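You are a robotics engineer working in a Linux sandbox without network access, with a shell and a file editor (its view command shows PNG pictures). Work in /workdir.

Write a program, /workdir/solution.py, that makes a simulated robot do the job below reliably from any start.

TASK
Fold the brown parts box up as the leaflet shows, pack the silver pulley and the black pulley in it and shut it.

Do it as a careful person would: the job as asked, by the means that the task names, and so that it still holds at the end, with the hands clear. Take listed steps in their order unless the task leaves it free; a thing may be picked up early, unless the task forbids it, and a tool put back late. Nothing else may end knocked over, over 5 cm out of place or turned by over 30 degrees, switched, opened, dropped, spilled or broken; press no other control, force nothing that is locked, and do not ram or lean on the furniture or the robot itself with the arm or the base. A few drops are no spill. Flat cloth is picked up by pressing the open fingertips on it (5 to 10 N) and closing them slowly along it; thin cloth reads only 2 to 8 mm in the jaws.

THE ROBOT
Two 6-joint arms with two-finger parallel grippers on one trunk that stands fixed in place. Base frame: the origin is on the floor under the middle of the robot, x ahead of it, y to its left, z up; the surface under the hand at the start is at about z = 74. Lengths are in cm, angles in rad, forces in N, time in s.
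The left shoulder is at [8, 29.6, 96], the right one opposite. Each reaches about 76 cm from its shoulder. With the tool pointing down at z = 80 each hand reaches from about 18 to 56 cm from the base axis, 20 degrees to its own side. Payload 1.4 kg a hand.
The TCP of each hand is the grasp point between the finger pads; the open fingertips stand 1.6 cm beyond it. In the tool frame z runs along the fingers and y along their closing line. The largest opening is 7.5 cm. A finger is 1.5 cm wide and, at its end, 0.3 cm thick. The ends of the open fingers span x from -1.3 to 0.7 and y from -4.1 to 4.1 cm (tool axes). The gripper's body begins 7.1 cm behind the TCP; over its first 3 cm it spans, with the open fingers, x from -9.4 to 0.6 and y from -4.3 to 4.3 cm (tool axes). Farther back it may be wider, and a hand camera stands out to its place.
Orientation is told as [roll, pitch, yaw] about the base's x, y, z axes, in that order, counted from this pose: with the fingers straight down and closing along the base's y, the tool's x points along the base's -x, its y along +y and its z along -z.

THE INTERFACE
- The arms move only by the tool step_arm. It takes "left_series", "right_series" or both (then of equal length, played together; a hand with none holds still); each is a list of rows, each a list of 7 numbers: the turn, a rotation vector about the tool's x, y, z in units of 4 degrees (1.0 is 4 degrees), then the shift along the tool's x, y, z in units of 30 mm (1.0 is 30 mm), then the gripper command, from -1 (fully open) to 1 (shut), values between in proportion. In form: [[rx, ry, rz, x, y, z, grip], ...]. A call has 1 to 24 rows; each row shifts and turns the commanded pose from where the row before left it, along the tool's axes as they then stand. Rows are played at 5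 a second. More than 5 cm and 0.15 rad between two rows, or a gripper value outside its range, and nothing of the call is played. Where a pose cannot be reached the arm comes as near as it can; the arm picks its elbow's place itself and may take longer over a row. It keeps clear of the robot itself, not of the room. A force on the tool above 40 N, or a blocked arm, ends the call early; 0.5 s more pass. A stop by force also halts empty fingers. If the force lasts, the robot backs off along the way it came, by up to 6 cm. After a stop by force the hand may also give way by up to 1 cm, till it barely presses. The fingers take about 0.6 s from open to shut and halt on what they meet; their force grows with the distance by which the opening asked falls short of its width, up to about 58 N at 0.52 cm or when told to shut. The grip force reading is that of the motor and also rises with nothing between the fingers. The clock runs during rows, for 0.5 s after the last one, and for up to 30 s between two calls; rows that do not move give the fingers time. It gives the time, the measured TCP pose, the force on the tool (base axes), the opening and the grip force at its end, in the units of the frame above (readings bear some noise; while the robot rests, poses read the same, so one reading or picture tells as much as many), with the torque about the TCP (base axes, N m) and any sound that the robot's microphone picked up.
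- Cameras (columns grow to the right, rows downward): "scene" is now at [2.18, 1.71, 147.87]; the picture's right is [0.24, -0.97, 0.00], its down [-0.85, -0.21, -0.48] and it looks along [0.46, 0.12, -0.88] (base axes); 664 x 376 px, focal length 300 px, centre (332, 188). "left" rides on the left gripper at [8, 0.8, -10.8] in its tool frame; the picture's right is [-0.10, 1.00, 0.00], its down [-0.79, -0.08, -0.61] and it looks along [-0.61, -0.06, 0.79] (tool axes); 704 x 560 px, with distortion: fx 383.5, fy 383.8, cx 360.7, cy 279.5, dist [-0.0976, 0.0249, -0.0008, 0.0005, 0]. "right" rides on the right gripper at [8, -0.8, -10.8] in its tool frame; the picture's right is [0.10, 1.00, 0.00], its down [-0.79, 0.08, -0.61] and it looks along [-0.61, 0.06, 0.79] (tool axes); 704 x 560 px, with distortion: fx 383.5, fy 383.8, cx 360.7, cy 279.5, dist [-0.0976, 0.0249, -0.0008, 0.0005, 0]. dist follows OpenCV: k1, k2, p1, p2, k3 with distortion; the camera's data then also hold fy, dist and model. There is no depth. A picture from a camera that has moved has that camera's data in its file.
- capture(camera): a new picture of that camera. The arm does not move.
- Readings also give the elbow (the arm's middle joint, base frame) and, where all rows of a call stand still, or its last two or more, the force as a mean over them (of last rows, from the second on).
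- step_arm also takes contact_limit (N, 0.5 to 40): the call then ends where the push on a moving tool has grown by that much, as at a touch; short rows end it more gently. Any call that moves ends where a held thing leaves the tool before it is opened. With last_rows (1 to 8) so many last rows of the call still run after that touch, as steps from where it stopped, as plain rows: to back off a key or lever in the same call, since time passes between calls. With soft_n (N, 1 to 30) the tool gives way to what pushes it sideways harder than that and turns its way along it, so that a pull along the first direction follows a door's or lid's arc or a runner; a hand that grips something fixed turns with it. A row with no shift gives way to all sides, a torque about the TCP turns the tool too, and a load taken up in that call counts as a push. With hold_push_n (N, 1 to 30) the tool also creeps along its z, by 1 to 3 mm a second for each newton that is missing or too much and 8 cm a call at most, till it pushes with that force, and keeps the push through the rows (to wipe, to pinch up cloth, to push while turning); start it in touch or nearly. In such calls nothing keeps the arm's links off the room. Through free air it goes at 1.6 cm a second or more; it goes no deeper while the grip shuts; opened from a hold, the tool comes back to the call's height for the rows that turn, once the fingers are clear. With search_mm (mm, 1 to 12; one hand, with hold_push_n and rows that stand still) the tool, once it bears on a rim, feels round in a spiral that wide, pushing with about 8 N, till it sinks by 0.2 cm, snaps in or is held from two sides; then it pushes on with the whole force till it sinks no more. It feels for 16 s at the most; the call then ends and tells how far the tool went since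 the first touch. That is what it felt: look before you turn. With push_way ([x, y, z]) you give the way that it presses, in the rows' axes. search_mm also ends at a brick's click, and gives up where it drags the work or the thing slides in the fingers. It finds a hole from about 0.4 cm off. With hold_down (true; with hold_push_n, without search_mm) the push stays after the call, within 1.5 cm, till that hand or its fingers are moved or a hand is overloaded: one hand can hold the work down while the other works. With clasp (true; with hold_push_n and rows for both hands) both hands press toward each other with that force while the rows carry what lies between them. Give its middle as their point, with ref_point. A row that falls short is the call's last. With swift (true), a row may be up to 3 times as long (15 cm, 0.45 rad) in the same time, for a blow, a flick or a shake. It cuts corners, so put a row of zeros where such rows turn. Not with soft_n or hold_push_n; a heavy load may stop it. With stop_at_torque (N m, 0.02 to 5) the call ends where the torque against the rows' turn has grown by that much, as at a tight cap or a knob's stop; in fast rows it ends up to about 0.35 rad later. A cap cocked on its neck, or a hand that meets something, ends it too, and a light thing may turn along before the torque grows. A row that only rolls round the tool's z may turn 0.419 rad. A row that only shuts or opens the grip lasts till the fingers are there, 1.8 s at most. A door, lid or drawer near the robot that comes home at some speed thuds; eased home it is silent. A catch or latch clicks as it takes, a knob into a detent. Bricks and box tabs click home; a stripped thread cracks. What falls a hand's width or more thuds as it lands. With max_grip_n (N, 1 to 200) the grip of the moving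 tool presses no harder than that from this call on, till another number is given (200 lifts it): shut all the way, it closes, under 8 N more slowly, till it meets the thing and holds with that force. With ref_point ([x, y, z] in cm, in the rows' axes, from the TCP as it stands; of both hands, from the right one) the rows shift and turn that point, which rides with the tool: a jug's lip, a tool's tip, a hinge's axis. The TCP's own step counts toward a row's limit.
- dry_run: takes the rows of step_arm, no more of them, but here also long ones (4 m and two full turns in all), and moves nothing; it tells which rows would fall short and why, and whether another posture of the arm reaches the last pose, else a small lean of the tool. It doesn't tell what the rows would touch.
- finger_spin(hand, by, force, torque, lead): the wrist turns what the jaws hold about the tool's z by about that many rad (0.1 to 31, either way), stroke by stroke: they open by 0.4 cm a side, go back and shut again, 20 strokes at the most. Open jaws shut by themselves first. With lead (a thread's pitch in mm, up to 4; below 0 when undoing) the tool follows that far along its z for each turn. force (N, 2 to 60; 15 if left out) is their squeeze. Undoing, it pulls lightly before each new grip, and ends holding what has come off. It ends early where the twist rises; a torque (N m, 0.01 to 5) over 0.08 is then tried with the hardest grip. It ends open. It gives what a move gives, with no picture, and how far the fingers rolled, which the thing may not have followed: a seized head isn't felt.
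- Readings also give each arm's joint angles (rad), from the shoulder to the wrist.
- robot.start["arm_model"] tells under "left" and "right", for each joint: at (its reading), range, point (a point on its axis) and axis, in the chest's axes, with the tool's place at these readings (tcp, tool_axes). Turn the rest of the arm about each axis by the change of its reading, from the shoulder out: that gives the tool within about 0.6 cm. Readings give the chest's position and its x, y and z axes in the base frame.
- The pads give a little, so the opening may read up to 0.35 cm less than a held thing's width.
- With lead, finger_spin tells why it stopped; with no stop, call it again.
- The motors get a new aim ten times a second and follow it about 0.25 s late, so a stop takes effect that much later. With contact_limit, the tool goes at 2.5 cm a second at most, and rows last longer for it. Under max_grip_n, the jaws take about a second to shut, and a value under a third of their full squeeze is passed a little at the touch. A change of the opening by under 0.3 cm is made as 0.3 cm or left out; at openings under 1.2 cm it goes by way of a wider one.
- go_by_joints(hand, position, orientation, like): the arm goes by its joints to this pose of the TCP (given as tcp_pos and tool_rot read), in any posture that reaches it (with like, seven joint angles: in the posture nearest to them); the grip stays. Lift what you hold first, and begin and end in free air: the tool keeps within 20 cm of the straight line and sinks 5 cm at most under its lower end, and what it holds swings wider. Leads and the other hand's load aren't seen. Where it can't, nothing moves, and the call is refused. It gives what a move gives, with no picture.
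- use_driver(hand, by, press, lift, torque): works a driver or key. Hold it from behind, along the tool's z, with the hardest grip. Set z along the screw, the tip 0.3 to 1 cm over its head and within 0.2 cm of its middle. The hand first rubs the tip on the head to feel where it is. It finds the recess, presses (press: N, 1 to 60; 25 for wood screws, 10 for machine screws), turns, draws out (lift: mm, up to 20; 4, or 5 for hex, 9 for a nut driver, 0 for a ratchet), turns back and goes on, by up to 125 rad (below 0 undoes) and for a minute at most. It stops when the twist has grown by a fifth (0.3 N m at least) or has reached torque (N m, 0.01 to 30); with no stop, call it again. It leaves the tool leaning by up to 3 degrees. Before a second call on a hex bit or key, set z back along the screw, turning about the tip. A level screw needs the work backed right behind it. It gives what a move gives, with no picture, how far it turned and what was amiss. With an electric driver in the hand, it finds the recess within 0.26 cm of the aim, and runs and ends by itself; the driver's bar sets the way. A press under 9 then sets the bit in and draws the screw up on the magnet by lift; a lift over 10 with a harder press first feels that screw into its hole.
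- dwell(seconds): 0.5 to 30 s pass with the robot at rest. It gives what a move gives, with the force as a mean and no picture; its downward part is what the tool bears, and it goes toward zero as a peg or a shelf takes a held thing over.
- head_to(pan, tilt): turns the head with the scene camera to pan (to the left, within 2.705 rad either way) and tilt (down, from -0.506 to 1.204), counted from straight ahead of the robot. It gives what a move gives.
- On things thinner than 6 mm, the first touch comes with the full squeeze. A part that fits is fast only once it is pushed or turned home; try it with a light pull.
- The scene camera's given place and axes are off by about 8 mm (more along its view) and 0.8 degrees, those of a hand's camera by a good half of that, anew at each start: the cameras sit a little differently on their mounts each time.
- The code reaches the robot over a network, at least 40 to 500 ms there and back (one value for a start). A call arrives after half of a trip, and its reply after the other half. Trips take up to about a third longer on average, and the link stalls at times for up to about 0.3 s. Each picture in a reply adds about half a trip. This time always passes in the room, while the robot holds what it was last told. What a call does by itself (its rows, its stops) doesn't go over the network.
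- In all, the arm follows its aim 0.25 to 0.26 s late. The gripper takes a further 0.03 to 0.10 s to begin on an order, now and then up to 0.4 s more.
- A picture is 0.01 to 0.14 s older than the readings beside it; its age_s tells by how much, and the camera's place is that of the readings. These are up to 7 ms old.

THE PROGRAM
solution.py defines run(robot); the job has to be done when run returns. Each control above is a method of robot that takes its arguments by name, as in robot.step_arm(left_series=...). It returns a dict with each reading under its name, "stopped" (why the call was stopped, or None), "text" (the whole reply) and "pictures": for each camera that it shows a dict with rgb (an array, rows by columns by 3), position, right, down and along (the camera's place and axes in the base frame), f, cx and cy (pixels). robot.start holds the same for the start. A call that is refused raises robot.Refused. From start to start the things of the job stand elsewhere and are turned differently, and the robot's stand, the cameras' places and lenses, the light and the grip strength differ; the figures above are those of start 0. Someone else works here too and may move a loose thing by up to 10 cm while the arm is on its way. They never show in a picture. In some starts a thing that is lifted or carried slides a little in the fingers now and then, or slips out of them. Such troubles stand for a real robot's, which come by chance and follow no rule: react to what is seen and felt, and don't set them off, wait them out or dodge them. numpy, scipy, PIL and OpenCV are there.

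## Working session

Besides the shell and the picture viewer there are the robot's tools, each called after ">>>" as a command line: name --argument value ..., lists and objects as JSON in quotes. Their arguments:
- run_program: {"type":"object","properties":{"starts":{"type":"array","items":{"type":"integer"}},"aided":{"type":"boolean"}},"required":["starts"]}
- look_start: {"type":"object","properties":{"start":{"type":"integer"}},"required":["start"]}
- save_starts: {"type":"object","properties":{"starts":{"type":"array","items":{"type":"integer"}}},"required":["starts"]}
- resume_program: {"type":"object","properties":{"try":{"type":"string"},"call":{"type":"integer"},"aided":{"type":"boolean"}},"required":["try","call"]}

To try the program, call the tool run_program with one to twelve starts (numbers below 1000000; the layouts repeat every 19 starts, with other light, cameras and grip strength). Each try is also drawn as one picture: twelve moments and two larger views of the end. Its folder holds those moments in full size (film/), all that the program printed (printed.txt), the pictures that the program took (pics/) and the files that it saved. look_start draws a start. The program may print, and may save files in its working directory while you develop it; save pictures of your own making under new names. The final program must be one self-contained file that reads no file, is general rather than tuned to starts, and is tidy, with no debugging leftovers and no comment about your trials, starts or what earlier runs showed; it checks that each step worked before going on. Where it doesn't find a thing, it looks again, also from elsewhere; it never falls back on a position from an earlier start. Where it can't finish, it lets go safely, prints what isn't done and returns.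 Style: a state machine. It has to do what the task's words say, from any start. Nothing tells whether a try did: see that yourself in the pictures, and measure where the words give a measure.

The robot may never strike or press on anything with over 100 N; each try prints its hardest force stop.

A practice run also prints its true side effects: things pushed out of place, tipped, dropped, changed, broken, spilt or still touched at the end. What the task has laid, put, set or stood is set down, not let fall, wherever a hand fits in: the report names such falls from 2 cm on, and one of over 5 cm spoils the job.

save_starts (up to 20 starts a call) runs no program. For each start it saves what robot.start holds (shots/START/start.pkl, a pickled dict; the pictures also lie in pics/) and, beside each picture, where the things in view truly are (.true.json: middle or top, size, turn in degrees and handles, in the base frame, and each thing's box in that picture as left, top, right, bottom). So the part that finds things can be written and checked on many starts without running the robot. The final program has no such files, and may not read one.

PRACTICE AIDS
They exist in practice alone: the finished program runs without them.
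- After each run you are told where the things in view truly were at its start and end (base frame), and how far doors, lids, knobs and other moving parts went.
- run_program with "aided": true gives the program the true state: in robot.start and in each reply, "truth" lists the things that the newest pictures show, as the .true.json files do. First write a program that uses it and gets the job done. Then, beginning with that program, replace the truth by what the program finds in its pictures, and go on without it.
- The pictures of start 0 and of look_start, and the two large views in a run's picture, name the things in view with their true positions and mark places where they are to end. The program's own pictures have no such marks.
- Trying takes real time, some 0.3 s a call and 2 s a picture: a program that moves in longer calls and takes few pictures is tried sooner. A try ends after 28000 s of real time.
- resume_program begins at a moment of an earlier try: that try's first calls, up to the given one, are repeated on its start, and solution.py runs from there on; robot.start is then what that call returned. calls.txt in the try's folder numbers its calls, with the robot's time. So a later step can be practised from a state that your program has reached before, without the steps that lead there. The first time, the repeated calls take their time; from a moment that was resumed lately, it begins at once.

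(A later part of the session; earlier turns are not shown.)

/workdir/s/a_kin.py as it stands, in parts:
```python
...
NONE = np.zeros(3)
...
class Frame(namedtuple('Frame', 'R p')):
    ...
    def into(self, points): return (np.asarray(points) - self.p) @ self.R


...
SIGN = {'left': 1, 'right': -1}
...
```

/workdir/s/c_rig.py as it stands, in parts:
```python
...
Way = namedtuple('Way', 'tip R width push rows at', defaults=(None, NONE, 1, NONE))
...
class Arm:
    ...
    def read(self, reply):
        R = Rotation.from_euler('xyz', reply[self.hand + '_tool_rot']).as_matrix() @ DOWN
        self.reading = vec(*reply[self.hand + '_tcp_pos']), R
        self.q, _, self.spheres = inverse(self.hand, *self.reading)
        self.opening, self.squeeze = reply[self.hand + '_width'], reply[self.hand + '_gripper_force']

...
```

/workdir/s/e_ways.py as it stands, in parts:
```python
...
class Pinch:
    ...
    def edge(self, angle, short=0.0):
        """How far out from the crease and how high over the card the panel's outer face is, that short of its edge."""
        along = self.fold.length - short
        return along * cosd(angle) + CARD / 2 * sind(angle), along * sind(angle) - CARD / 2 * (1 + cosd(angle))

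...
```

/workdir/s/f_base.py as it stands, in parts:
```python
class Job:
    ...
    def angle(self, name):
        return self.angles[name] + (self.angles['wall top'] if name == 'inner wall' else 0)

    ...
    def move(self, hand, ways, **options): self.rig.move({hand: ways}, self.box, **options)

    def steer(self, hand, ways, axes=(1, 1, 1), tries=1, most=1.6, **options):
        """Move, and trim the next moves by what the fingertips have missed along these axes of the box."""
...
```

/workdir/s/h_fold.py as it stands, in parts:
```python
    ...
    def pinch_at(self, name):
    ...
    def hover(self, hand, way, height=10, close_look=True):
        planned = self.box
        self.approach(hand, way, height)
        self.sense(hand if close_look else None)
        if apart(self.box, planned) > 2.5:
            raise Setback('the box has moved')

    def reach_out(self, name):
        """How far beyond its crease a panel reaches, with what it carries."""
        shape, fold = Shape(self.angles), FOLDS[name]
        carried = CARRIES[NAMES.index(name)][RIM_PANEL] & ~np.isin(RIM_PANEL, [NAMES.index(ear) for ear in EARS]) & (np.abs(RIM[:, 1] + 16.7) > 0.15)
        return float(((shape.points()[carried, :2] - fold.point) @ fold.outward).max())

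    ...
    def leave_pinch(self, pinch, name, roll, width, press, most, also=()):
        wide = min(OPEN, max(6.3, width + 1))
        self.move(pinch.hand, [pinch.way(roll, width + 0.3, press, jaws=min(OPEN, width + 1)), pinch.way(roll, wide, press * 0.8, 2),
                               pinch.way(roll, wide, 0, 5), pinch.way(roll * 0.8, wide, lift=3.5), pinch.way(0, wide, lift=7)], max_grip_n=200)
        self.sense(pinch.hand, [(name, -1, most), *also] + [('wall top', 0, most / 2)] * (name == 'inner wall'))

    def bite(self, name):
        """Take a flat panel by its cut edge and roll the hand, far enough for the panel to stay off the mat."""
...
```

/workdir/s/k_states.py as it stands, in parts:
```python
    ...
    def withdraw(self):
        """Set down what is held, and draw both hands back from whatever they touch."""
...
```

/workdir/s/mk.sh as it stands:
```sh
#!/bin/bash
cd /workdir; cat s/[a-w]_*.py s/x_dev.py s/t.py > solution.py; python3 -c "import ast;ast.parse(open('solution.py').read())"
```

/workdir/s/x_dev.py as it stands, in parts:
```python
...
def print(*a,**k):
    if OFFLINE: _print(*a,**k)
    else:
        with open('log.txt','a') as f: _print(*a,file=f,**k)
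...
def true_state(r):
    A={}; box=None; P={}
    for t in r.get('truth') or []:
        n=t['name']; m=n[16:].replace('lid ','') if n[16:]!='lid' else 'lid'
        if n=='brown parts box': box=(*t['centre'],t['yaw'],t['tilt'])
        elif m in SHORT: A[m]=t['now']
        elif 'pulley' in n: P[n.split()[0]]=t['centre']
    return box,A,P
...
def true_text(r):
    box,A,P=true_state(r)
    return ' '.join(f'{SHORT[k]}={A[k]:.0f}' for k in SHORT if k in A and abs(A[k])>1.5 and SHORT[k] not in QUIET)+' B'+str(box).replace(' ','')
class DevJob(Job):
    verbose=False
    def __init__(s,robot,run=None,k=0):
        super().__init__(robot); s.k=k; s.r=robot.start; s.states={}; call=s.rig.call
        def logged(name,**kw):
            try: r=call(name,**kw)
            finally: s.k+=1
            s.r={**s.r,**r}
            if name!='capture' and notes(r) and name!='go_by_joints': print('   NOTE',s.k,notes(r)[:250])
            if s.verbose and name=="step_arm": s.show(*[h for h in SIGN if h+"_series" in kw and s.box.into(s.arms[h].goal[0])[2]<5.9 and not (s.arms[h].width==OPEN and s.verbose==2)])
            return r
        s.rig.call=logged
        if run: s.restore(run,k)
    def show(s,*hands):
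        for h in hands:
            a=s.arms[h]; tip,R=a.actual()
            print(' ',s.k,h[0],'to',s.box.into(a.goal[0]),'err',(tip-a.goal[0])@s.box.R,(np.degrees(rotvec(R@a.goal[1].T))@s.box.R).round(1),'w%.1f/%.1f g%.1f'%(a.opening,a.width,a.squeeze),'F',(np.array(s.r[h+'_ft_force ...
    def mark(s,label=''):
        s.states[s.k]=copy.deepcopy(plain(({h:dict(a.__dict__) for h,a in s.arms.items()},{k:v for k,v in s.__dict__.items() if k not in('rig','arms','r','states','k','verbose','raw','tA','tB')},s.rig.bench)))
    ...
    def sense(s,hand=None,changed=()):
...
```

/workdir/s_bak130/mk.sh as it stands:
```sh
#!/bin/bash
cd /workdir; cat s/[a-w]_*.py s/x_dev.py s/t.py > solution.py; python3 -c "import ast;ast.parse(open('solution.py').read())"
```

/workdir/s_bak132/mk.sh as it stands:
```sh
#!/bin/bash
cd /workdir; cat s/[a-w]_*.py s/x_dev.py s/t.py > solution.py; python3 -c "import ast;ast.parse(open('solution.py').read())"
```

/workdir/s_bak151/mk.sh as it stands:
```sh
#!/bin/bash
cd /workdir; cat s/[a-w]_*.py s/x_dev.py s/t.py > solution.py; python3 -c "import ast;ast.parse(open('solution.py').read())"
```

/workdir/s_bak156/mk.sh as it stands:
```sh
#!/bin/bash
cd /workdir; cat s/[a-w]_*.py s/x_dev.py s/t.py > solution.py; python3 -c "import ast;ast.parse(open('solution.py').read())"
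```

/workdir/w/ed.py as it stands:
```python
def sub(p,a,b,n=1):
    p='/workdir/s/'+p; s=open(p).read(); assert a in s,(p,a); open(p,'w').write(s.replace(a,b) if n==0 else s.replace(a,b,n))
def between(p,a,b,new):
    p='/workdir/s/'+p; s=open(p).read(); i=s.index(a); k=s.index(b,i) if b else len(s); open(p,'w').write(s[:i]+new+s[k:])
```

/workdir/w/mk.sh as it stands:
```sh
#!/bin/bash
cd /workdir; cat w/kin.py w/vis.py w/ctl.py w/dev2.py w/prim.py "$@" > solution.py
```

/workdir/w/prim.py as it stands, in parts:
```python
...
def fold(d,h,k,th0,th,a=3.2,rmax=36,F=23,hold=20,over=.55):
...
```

```bash
cd /workdir; cat > w/e.py <<'EOF'
exec(open('/workdir/w/ed.py').read())
sub('x_dev.py', "            return r\n        s.rig.call=logged", """            if s.snap and name=="step_arm":
                for h in SIGN:
                    if h+"_series" in kw and s.box.into(s.arms[h].goal[0])[2]<2.5:
                        k=s.k; cv2.imwrite(f'snap_{k:04d}.png',logged('capture',camera=h)['pictures'][h]['rgb'][...,::-1])
            return r
        s.rig.call=logged""")
sub('x_dev.py', "    verbose=False\n", "    verbose=False; snap=False\n")
sub('x_dev.py', "true_text(s.r))\n    def mark", "true_text(s.r).replace(',74.2','').replace(',74.1',''))\n    def mark")
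EOF
python3 w/e.py; cat > s/t.py <<'EOF'
def run(robot):
    j=DevJob(robot,'158_start29',159)
    j.verbose=j.snap=True
    j.bite('right side')
EOF
sh s/mk.sh; cat > w/sn.py <<'EOF'
import sys,glob,cv2,numpy as np
fs=sorted(glob.glob(f'/workdir/runs/{sys.argv[1]}_start*/snap_*.png'))
if len(sys.argv)>2: fs=[f for f in fs if int(sys.argv[2])<=int(f[-8:-4])<=int(sys.argv[3])]
ims=[]
for f in fs[:12]:
    im=cv2.imread(f)[190:400,200:520].copy(); cv2.putText(im,f[-8:-4],(4,16),0,.5,(0,255,255),1); ims.append(im)
while len(ims)%4: ims.append(ims[0]*0)
cv2.imwrite('/workdir/w/a.png',np.vstack([np.hstack(ims[i:i+4]) for i in range(0,len(ims),4)]))
EOF
```

```text
(no output)
```

>>> resume_program --try "158_start29" --call 159 --aided true

```text
start 29: the program ran to its end; ended at 443 s after 16 calls; force stops 0; side effects: none; picture: runs/159_start29/film.png
truly, at the start (base frame, cm): brown parts box middle [34.3, 7.8, 74.1], turned -15.0 degrees; silver pulley middle [45.6, -18.8, 75.3], turned -70.0 degrees; brown parts box inside top [34.4, 8.0, 74.3], turned -15.0 degrees; black pulley middle [54.8, -14.5, 75.3], turned 177.0 degrees; brown parts box left side middle [23.6, 10.7, 74.1], turned to 0.0 degrees (shut 90.0, open 0.0); brown parts box inner wall middle [30.5, -6.3, 74.1], turned to 0.0 degrees (shut 90.0, open 0.0); brown parts box left front ear middle [21.0, 0.8, 74.1], turned to 0.0 degrees (shut 90.0, open 0.0); brown parts box wall top middle [31.1, -4.2, 74.1], turned to 0.0 degrees (shut 90.0, open 0.0); brown parts box right front ear middle [42.4, -4.9, 74.1], turned to 0.0 degrees (shut 90.0, open 0.0); brown parts box left back ear middle [26.2, 20.4, 74.1], turned to 0.0 degrees (shut 90.0, open 0.0); brown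 parts box front wall middle [31.7, -2.0, 74.1], turned to -0.0 degrees (shut 90.0, open 0.0); brown parts box back wall middle [36.9, 17.6, 74.1], turned to -0.0 degrees (shut 90.0, open 0.0); brown parts box right side middle [45.1, 4.9, 74.1], turned to 0.0 degrees (shut 90.0, open 0.0); brown parts box left lid wing middle [29.7, 29.8, 74.1], turned to 0.0 degrees (shut 90.0, open 0.0); brown parts box lid middle [39.4, 26.9, 74.1], turned to 0.0 degrees (shut 90.0, open 0.0); brown parts box right back ear middle [47.6, 14.7, 74.1], turned to 0.0 degrees (shut 90.0, open 0.0)
truly, at the end (base frame, cm): brown parts box middle [36.5, 6.3, 74.2], turned -8.0 degrees; silver pulley middle [29.4, -28.1, 75.3], turned -69.0 degrees; brown parts box inside top [36.5, 6.5, 74.3], turned -8.0 degrees; black pulley middle [41.1, -28.0, 75.3], turned 177.0 degrees; brown parts box right side middle [47.5, 4.8, 74.2], turned to 0.2 degrees (shut 90.0, open 0.0); brown parts box right back ear middle [48.8, 14.8, 74.2], turned to 0.1 degrees (shut 90.0, open 0.0); brown parts box back wall middle [37.8, 16.3, 74.2], turned to -0.0 degrees (shut 90.0, open 0.0); brown parts box right front ear middle [46.1, -5.3, 74.2], turned to 0.0 degrees (shut 90.0, open 0.0); brown parts box right lid wing middle [49.2, 24.8, 74.2], turned to 0.1 degrees (shut 90.0, open 0.0); brown parts box front wall middle [35.1, -3.8, 74.2], turned to 0.0 degrees (shut 90.0, open 0.0); brown parts box lid middle [39.1, 25.8, 74.1], turned to 0.0 degrees (shut 90.0, open 0.0); brown parts box wall top middle [34.8, -6.0, 74.2], turned to -0.0 degrees (shut 90.0, open 0.0); brown parts box inner wall middle [34.5, -8.2, 74.2], turned to -0.0 degrees (shut 90.0, open 0.0); brown parts box left side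 middle [25.4, 7.8, 74.2], turned to 0.0 degrees (shut 90.0, open 0.0); brown parts box left back ear middle [26.8, 17.7, 74.2], turned to 0.0 degrees (shut 90.0, open 0.0); leaflet middle [73.6, 11.9, 87.3], turned -102.0 degrees
truly, parts that move: brown parts box left side turns from 90 (shut) to 0 (open) degrees: 0 at the start, 0 to 0 on the way, 0 at the end; brown parts box inner wall turns from 90 (shut) to 0 (open) degrees: 0 at the start, 0 to 0 on the way, -0 at the end; brown parts box left front ear turns from 90 (shut) to 0 (open) degrees: 0 at the start, 0 to 0 on the way, 0 at the end; brown parts box wall top turns from 90 (shut) to 0 (open) degrees: 0 at the start, 0 to 0 on the way, -0 at the end; brown parts box right front ear turns from 90 (shut) to 0 (open) degrees: 0 at the start, 0 to 0 on the way, 0 at the end; brown parts box left back ear turns from 90 (shut) to 0 (open) degrees: 0 at the start, 0 to 0 on the way, 0 at the end; brown parts box front wall turns from 90 (shut) to 0 (open) degrees: -0 at the start, -0 to -0 on the way, 0 at the end; brown parts box back wall turns from 90 (shut) to 0 (open) degrees: -0 at the start, -0 to 0.1 on the way, -0 at the end
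```

```bash
cd /workdir; W=150 w/lg 159 | cut -c1-150; python3 w/sn.py 159
```

```text
== /workdir/runs/159_start29
159 pinch right side left [9.15 4.   0.3 ] 0.0 
  see 162 left [ 0.65  2.3  -0.17] 244/0.91 354/0.70
  163 l to [11.39  4.    1.2 ] err [ 0.29 -0.11  0.56] [ 0.4 -0.4 -0.1] w4.9/4.9 g0.0 F [0. 1. 0.]  B(36.5,6.2,-8.0,0)
  165 l to [10.09  4.    0.  ] err [ 0.86 -0.22  0.31] [-0.7 -2.2 -0.3] w4.9/4.9 g1.7 F [ 7. -1.  4.]  B(36.5,6.2,-8.0,0)
  167 l to [10.6   4.    0.13] err [ 0.38 -0.14 -0.23] [-0.7 -1.  -0.6] w4.9/4.9 g0.1 F [ 0. -0. 26.]  B(36.5,6.2,-8.0,0)
  169 l to [10.6   4.    0.13] err [ 0.05 -0.17 -0.23] [-0.6 -0.2 -0.6] w4.2/0.0 g21.7 F [ 0. -0. 26.]  B(36.5,6.2,-8.0,0)
  171 l to [9.92 4.   1.41] err [-0.77  0.03 -1.27] [-0.1  1.7 -0. ] w0.0/0.0 g46.6 F [-5. -1. 24.]  B(36.7,6.2,-8.0,0)
172 held right side 0.0  B(36.7,6.2,74.1,-8.0,0)
  see 175 left [ 0.73  2.19 -0.13] 232/0.93 344/0.64 RS=-0
```

View /workdir/w/a.png

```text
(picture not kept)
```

```bash
cd /workdir; cat > s/t.py <<'EOF'
def run(robot):
    j=DevJob(robot,'158_start29',159); self=j; name='right side'
    for grip,press in ((24,26),(14,26)):
        j.verbose=False
        pinch, now = self.pinch_at(name), 0
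        pinch.inset = 1.0
        hand, span = pinch.hand, pinch.inset + pinch.edge(now)[0]
        dip, clear = -20 / span, 0.8
        def sliding(aside, lift, push=NONE, rows=1):
            way = pinch.way(1.7 * dip, span, lift=lift)
            return Way(way.tip + pinch.out * aside, way.R, span, push, rows)
        self.hover(hand, pinch.way(0, span, lift=7))
        self.steer(hand, [sliding(clear, 5), sliding(clear, 1.2), sliding(clear, 1.2, rows=2)], max_grip_n=200)
        self.move(hand, [sliding(clear, 0, -Z * 3, 4), sliding(-0.5, 0, -Z * 3 - pinch.out * 3, 5)])
        self.move(hand, [pinch.way(dip, span, press / 3, 3), pinch.way(dip, span, press, 2)])
        j.verbose=True
        self.move(hand, [pinch.way(dip, span, press, jaws=0), pinch.way(dip, span, press, 4, jaws=0)], max_grip_n=grip)
        self.move(hand, [pinch.way(dip, span, press, 15, jaws=0)])
        span = self.arms[hand].opening
        for roll in range(0, 21, 4):
            self.move(hand, [pinch.way(roll, span, press, 2, jaws=0)])
            if self.arms[hand].opening<1: break
        j.verbose=False
        self.leave_pinch(pinch, name, roll, span, press, 50)
EOF
sh s/mk.sh
```

```text
(no output)
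```

>>> resume_program --try "158_start29" --call 159 --aided true

```text
start 29: the program ran to its end; ended at 479 s after 31 calls; force stops 0; side effects: none; picture: runs/160_start29/film.png
truly, at the start (base frame, cm): brown parts box middle [34.3, 7.8, 74.1], turned -15.0 degrees; silver pulley middle [45.6, -18.8, 75.3], turned -70.0 degrees; brown parts box inside top [34.4, 8.0, 74.3], turned -15.0 degrees; black pulley middle [54.8, -14.5, 75.3], turned 177.0 degrees; brown parts box left side middle [23.6, 10.7, 74.1], turned to 0.0 degrees (shut 90.0, open 0.0); brown parts box inner wall middle [30.5, -6.3, 74.1], turned to 0.0 degrees (shut 90.0, open 0.0); brown parts box left front ear middle [21.0, 0.8, 74.1], turned to 0.0 degrees (shut 90.0, open 0.0); brown parts box wall top middle [31.1, -4.2, 74.1], turned to 0.0 degrees (shut 90.0, open 0.0); brown parts box right front ear middle [42.4, -4.9, 74.1], turned to 0.0 degrees (shut 90.0, open 0.0); brown parts box left back ear middle [26.2, 20.4, 74.1], turned to 0.0 degrees (shut 90.0, open 0.0); brown parts box front wall middle [31.7, -2.0, 74.1], turned to -0.0 degrees (shut 90.0, open 0.0); brown parts box back wall middle [36.9, 17.6, 74.1], turned to -0.0 degrees (shut 90.0, open 0.0); brown parts box right side middle [45.1, 4.9, 74.1], turned to 0.0 degrees (shut 90.0, open 0.0); brown parts box left lid wing middle [29.7, 29.8, 74.1], turned to 0.0 degrees (shut 90.0, open 0.0); brown parts box lid middle [39.4, 26.9, 74.1], turned to 0.0 degrees (shut 90.0, open 0.0); brown parts box right back ear middle [47.6, 14.7, 74.1], turned to 0.0 degrees (shut 90.0, open 0.0)
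truly, at the end (base frame, cm): brown parts box middle [36.8, 6.2, 74.2], turned -7.0 degrees; silver pulley middle [29.4, -28.1, 75.3], turned -69.0 degrees; brown parts box inside top [36.9, 6.4, 74.3], turned -7.0 degrees; black pulley middle [41.1, -28.0, 75.3], turned 177.0 degrees; brown parts box right side middle [47.9, 4.8, 74.2], turned to 1.8 degrees (shut 90.0, open 0.0); brown parts box right back ear middle [49.1, 14.8, 74.2], turned to 0.1 degrees (shut 90.0, open 0.0); brown parts box back wall middle [38.1, 16.2, 74.2], turned to -0.0 degrees (shut 90.0, open 0.0); brown parts box right front ear middle [46.6, -5.3, 74.2], turned to 0.0 degrees (shut 90.0, open 0.0); brown parts box right lid wing middle [49.4, 24.8, 74.2], turned to 0.0 degrees (shut 90.0, open 0.0); brown parts box front wall middle [35.6, -3.9, 74.2], turned to 0.0 degrees (shut 90.0, open 0.0); brown parts box lid middle [39.3, 25.8, 74.1], turned to 0.0 degrees (shut 90.0, open 0.0); brown parts box wall top middle [35.3, -6.1, 74.2], turned to -0.0 degrees (shut 90.0, open 0.0); brown parts box inner wall middle [35.0, -8.4, 74.2], turned to -0.0 degrees (shut 90.0, open 0.0); brown parts box left side middle [25.8, 7.6, 74.2], turned to 0.0 degrees (shut 90.0, open 0.0); brown parts box left back ear middle [27.1, 17.6, 74.2], turned to 0.0 degrees (shut 90.0, open 0.0); leaflet middle [73.6, 11.9, 87.3], turned -102.0 degrees
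truly, parts that move: brown parts box left side turns from 90 (shut) to 0 (open) degrees: 0 at the start, 0 to 0 on the way, 0 at the end; brown parts box inner wall turns from 90 (shut) to 0 (open) degrees: 0 at the start, 0 to 0 on the way, -0 at the end; brown parts box left front ear turns from 90 (shut) to 0 (open) degrees: 0 at the start, 0 to 0 on the way, 0 at the end; brown parts box wall top turns from 90 (shut) to 0 (open) degrees: 0 at the start, 0 to 0 on the way, -0 at the end; brown parts box right front ear turns from 90 (shut) to 0 (open) degrees: 0 at the start, 0 to 0 on the way, 0 at the end; brown parts box left back ear turns from 90 (shut) to 0 (open) degrees: 0 at the start, 0 to 0 on the way, 0 at the end; brown parts box front wall turns from 90 (shut) to 0 (open) degrees: -0 at the start, -0 to -0 on the way, 0 at the end; brown parts box back wall turns from 90 (shut) to 0 (open) degrees: -0 at the start, -0 to 0.1 on the way, -0 at the end
```

```bash
cd /workdir; W=150 w/lg 160 | cut -c1-150
```

```text
== /workdir/runs/160_start29
159 pinch right side left [9.15 4.   0.3 ] 0.0 
  166 l to [10.6   4.    0.13] err [-0.07 -0.15 -0.33] [-0.5 -0.  -0.6] w4.2/0.0 g21.6 F [ 2. -1. 27.]  B(36.5,6.3,-8.0,0)
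  167 l to [10.6   4.    0.13] err [-0.07 -0.15 -0.33] [-0.5 -0.  -0.6] w4.1/0.0 g21.3 F [ 2. -1. 26.]  B(36.5,6.3,-8.0,0)
  168 l to [10.21  4.    0.3 ] err [ 0.29 -0.16 -0.36] [-0.5 -0.1 -0.6] w4.1/0.0 g20.1 F [ 3. -2. 26.] RS=5 B(36.5,6.3,-8.0,0)
  169 l to [10.2   4.    0.44] err [ 0.23 -0.05 -0.25] [ 0.2 -1.1 -0.3] w2.8/0.0 g0.0 F [-1. -1. 26.]  B(36.5,6.2,-8.0,0)
  170 l to [10.19  4.    0.59] err [-0.96 -0.02 -0.51] [0.7 1.4 0.1] w0.0/0.0 g0.7 F [-7. -1. 27.]  B(36.6,6.2,-8.0,0)
  see 173 left [ 0.76  2.27 -0.13] 230/0.93 350/0.62 RS=1
173 pinch right side left [9.15 4.   0.3 ] 0.0 
  180 l to [10.6   4.    0.13] err [ 0.06 -0.16 -0.32] [-0.4 -0.1 -0.4] w4.2/0.0 g11.3 F [ 0. -0. 26.]  B(36.5,6.2,-8.0,0)
  181 l to [10.6   4.    0.13] err [ 0.06 -0.16 -0.32] [-0.4 -0.1 -0.4] w4.2/0.0 g11.3 F [ 1. -0. 25.]  B(36.5,6.2,-8.0,0)
  182 l to [10.24  4.    0.3 ] err [ 0.28 -0.2  -0.38] [-1.  -0.1 -0.6] w4.2/0.0 g10.5 F [ 4. -1. 25.] RS=5 B(36.5,6.2,-8.0,0)
  183 l to [10.23  4.    0.45] err [ 0.39 -0.21 -0.32] [-0.5 -0.6 -0.5] w4.2/0.0 g9.1 F [ 1. -0. 25.] RS=10 B(36.5,6.2,-8.0,0)
  184 l to [10.22  4.    0.59] err [ 0.38  0.01 -0.35] [-0.5 -0.4 -0.3] w4.1/0.0 g9.1 F [ 2. -2. 24.] RS=13 B(36.5,6.2,-8.0,0)
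  185 l to [10.19  4.    0.73] err [ 0.36 -0.03 -0.36] [-0.4 -0.2 -0.3] w4.1/0.0 g15.2 F [ 1. -2. 26.] RS=17 B(36.5,6.2,-8.0,0)
  186 l to [10.16  4.    0.88] err [-0.02  0.02 -0.54] [-0.4 -0.1 -0.3] w2.5/0.0 g0.1 F [-2. -1. 25.] RS=2 B(36.7,6.1,-7.0,0)
  187 l to [10.11  4.    1.01] err [-0.78 -0.03 -0.98] [ 0.1  2.  -0.1] w0.0/0.0 g9.3 F [-4.  0. 25.] RS=2 B(37.1,6.1,-7.0,0)
  see 190 left [ 0.69  2.33 -0.17] 232/0.93 346/0.64 RS=2
```

```bash
cd /workdir; cat > w/bite_t.py <<'EOF'
def tbite(self,name,grip=10,press=26,dipk=20,step=4,rows=2,top=32,inset=1.0):
    pinch, now = self.pinch_at(name), max(self.angle(name), 0)
    pinch.inset = inset
    hand, span = pinch.hand, pinch.inset + pinch.edge(now)[0]; arm=self.arms[hand]
    dip, clear = -dipk / span, pinch.inset + self.reach_out(name) + 0.8 - span
    def sliding(aside, lift, push=NONE, rows=1):
        way = pinch.way(-34/span, span, lift=lift)
        return Way(way.tip + pinch.out * aside, way.R, span, push, rows)
    self.hover(hand, pinch.way(0, span, lift=7))
    self.steer(hand, [sliding(clear, 5), sliding(clear, 1.2), sliding(clear, 1.2, rows=2)], max_grip_n=200)
    self.move(hand, [sliding(clear, 0, -Z * 3, 4), sliding(-0.5, 0, -Z * 3 - pinch.out * 3, 5)])
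    self.move(hand, [pinch.way(dip, span, press / 3, 3), pinch.way(dip, span, press, 2)])
    self.move(hand, [pinch.way(dip, span, press, jaws=0), pinch.way(dip, span, press, 8, jaws=0)], max_grip_n=grip)
    span = arm.opening; g=arm.squeeze
    self.move(hand, [pinch.way(roll, span, press, rows, jaws=0) for roll in range(0, top+1, step)])
    A=true_state(self.r)[1]
    print('BITE',name,hand,'L%.1f w%.2f g%.0f -> w%.2f g%.0f'%(pinch.fold.length,span,g,arm.opening,arm.squeeze),'angle',A.get(name,-1)+(A.get('wall top',0) if name=='inner wall' else 0))
    self.leave_pinch(pinch, name, top, span, press, 50)
PANELS=['right side','left side','inner wall','flap','right wing','left wing']
def trial(j,**k):
    print('BITE',k)
    for n in PANELS:
        try: tbite(j,n,**k)
        except Setback as e: print('BITE',n,e); j.withdraw(); j.sense()
EOF
cp w/bite_t.py s/t.py; cat >> s/t.py <<'EOF'
def run(robot):
    j=DevJob(robot,'158_start29',159)
    trial(j,grip=10)
EOF
sh s/mk.sh
```

```text
(no output)
```

>>> resume_program --try "158_start29" --call 159 --aided true

```text
start 29: the program ran to its end; ended at 611 s after 68 calls; force stops 1, the hardest at 40 N; side effects: none; picture: runs/161_start29/film.png
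truly, at the start (base frame, cm): brown parts box middle [34.3, 7.8, 74.1], turned -15.0 degrees; silver pulley middle [45.6, -18.8, 75.3], turned -70.0 degrees; brown parts box inside top [34.4, 8.0, 74.3], turned -15.0 degrees; black pulley middle [54.8, -14.5, 75.3], turned 177.0 degrees; brown parts box left side middle [23.6, 10.7, 74.1], turned to 0.0 degrees (shut 90.0, open 0.0); brown parts box inner wall middle [30.5, -6.3, 74.1], turned to 0.0 degrees (shut 90.0, open 0.0); brown parts box left front ear middle [21.0, 0.8, 74.1], turned to 0.0 degrees (shut 90.0, open 0.0); brown parts box wall top middle [31.1, -4.2, 74.1], turned to 0.0 degrees (shut 90.0, open 0.0); brown parts box right front ear middle [42.4, -4.9, 74.1], turned to 0.0 degrees (shut 90.0, open 0.0); brown parts box left back ear middle [26.2, 20.4, 74.1], turned to 0.0 degrees (shut 90.0, open 0.0); brown parts box front wall middle [31.7, -2.0, 74.1], turned to -0.0 degrees (shut 90.0, open 0.0); brown parts box back wall middle [36.9, 17.6, 74.1], turned to -0.0 degrees (shut 90.0, open 0.0); brown parts box right side middle [45.1, 4.9, 74.1], turned to 0.0 degrees (shut 90.0, open 0.0); brown parts box left lid wing middle [29.7, 29.8, 74.1], turned to 0.0 degrees (shut 90.0, open 0.0); brown parts box lid middle [39.4, 26.9, 74.1], turned to 0.0 degrees (shut 90.0, open 0.0); brown parts box right back ear middle [47.6, 14.7, 74.1], turned to 0.0 degrees (shut 90.0, open 0.0)
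truly, at the end (base frame, cm): brown parts box middle [36.6, 7.1, 74.2], turned -8.0 degrees; silver pulley middle [29.4, -28.1, 75.3], turned -69.0 degrees; brown parts box inside top [36.6, 7.2, 74.3], turned -8.0 degrees; black pulley middle [41.1, -28.0, 75.3], turned 177.0 degrees; brown parts box left lid wing middle [29.2, 28.2, 74.2], turned to 0.2 degrees (shut 90.0, open 0.0); brown parts box left back ear middle [27.0, 18.5, 74.2], turned to 0.1 degrees (shut 90.0, open 0.0); brown parts box lid middle [39.2, 26.6, 74.1], turned to 0.0 degrees (shut 90.0, open 0.0); brown parts box back wall middle [37.9, 17.1, 74.2], turned to -0.0 degrees (shut 90.0, open 0.0); brown parts box lid flap middle [40.4, 35.7, 74.2], turned to 0.1 degrees (shut 90.0, open 0.0); brown parts box left side middle [25.6, 8.5, 74.2], turned to 0.1 degrees (shut 90.0, open 0.0); brown parts box right lid wing middle [49.3, 25.5, 74.2], turned to 0.1 degrees (shut 90.0, open 0.0); brown parts box right back ear middle [48.9, 15.6, 74.2], turned to 0.2 degrees (shut 90.0, open 0.0); brown parts box right side middle [47.6, 5.6, 74.2], turned to 0.1 degrees (shut 90.0, open 0.0); brown parts box left front ear middle [24.3, -1.6, 74.2], turned to 0.0 degrees (shut 90.0, open 0.0); brown parts box front wall middle [35.3, -3.0, 74.2], turned to -0.0 degrees (shut 90.0, open 0.0); brown parts box wall top middle [35.0, -5.3, 74.1], turned to 0.0 degrees (shut 90.0, open 0.0)
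truly, parts that move: brown parts box left side turns from 90 (shut) to 0 (open) degrees: 0 at the start, 0 to 0.1 on the way, 0.1 at the end; brown parts box inner wall turns from 90 (shut) to 0 (open) degrees: 0 at the start, 0 to 28.2 on the way, 8.6 at the end; brown parts box left front ear turns from 90 (shut) to 0 (open) degrees: 0 at the start, 0 to 0 on the way, 0 at the end; brown parts box wall top turns from 90 (shut) to 0 (open) degrees: 0 at the start, 0 to 11 on the way, 0 at the end; brown parts box right front ear turns from 90 (shut) to 0 (open) degrees: 0 at the start, 0 to 0 on the way, 0 at the end; brown parts box left back ear turns from 90 (shut) to 0 (open) degrees: 0 at the start, 0 to 0.1 on the way, 0.1 at the end; brown parts box front wall turns from 90 (shut) to 0 (open) degrees: -0 at the start, -0.2 to 0.1 on the way, -0 at the end; brown parts box back wall turns from 90 (shut) to 0 (open) degrees: -0 at the start, -0.1 to 0.1 on the way, -0 at the end
```

```bash
cd /workdir; grep BITE runs/161*/log.txt
```

```text
BITE {'grip': 10}
BITE right side left L3.9 w4.32 g12 -> w0.00 g46 angle 0.1
BITE left side the move was cut short (stopped in row 18 (left hand): the force on the tool passed its limit at 40 N (the readings are from after the stop); the commanded pose is now the measured one)
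BITE inner wall left L3.7 w4.05 g13 -> w3.88 g10 angle 39.2
BITE flap left L3.2 w3.67 g12 -> w0.00 g32 angle 0.1
BITE right wing left L3.1 w3.33 g14 -> w0.00 g24 angle 0.1
BITE left wing left L3.1 w2.99 g8 -> w0.00 g30 angle 0.2
```

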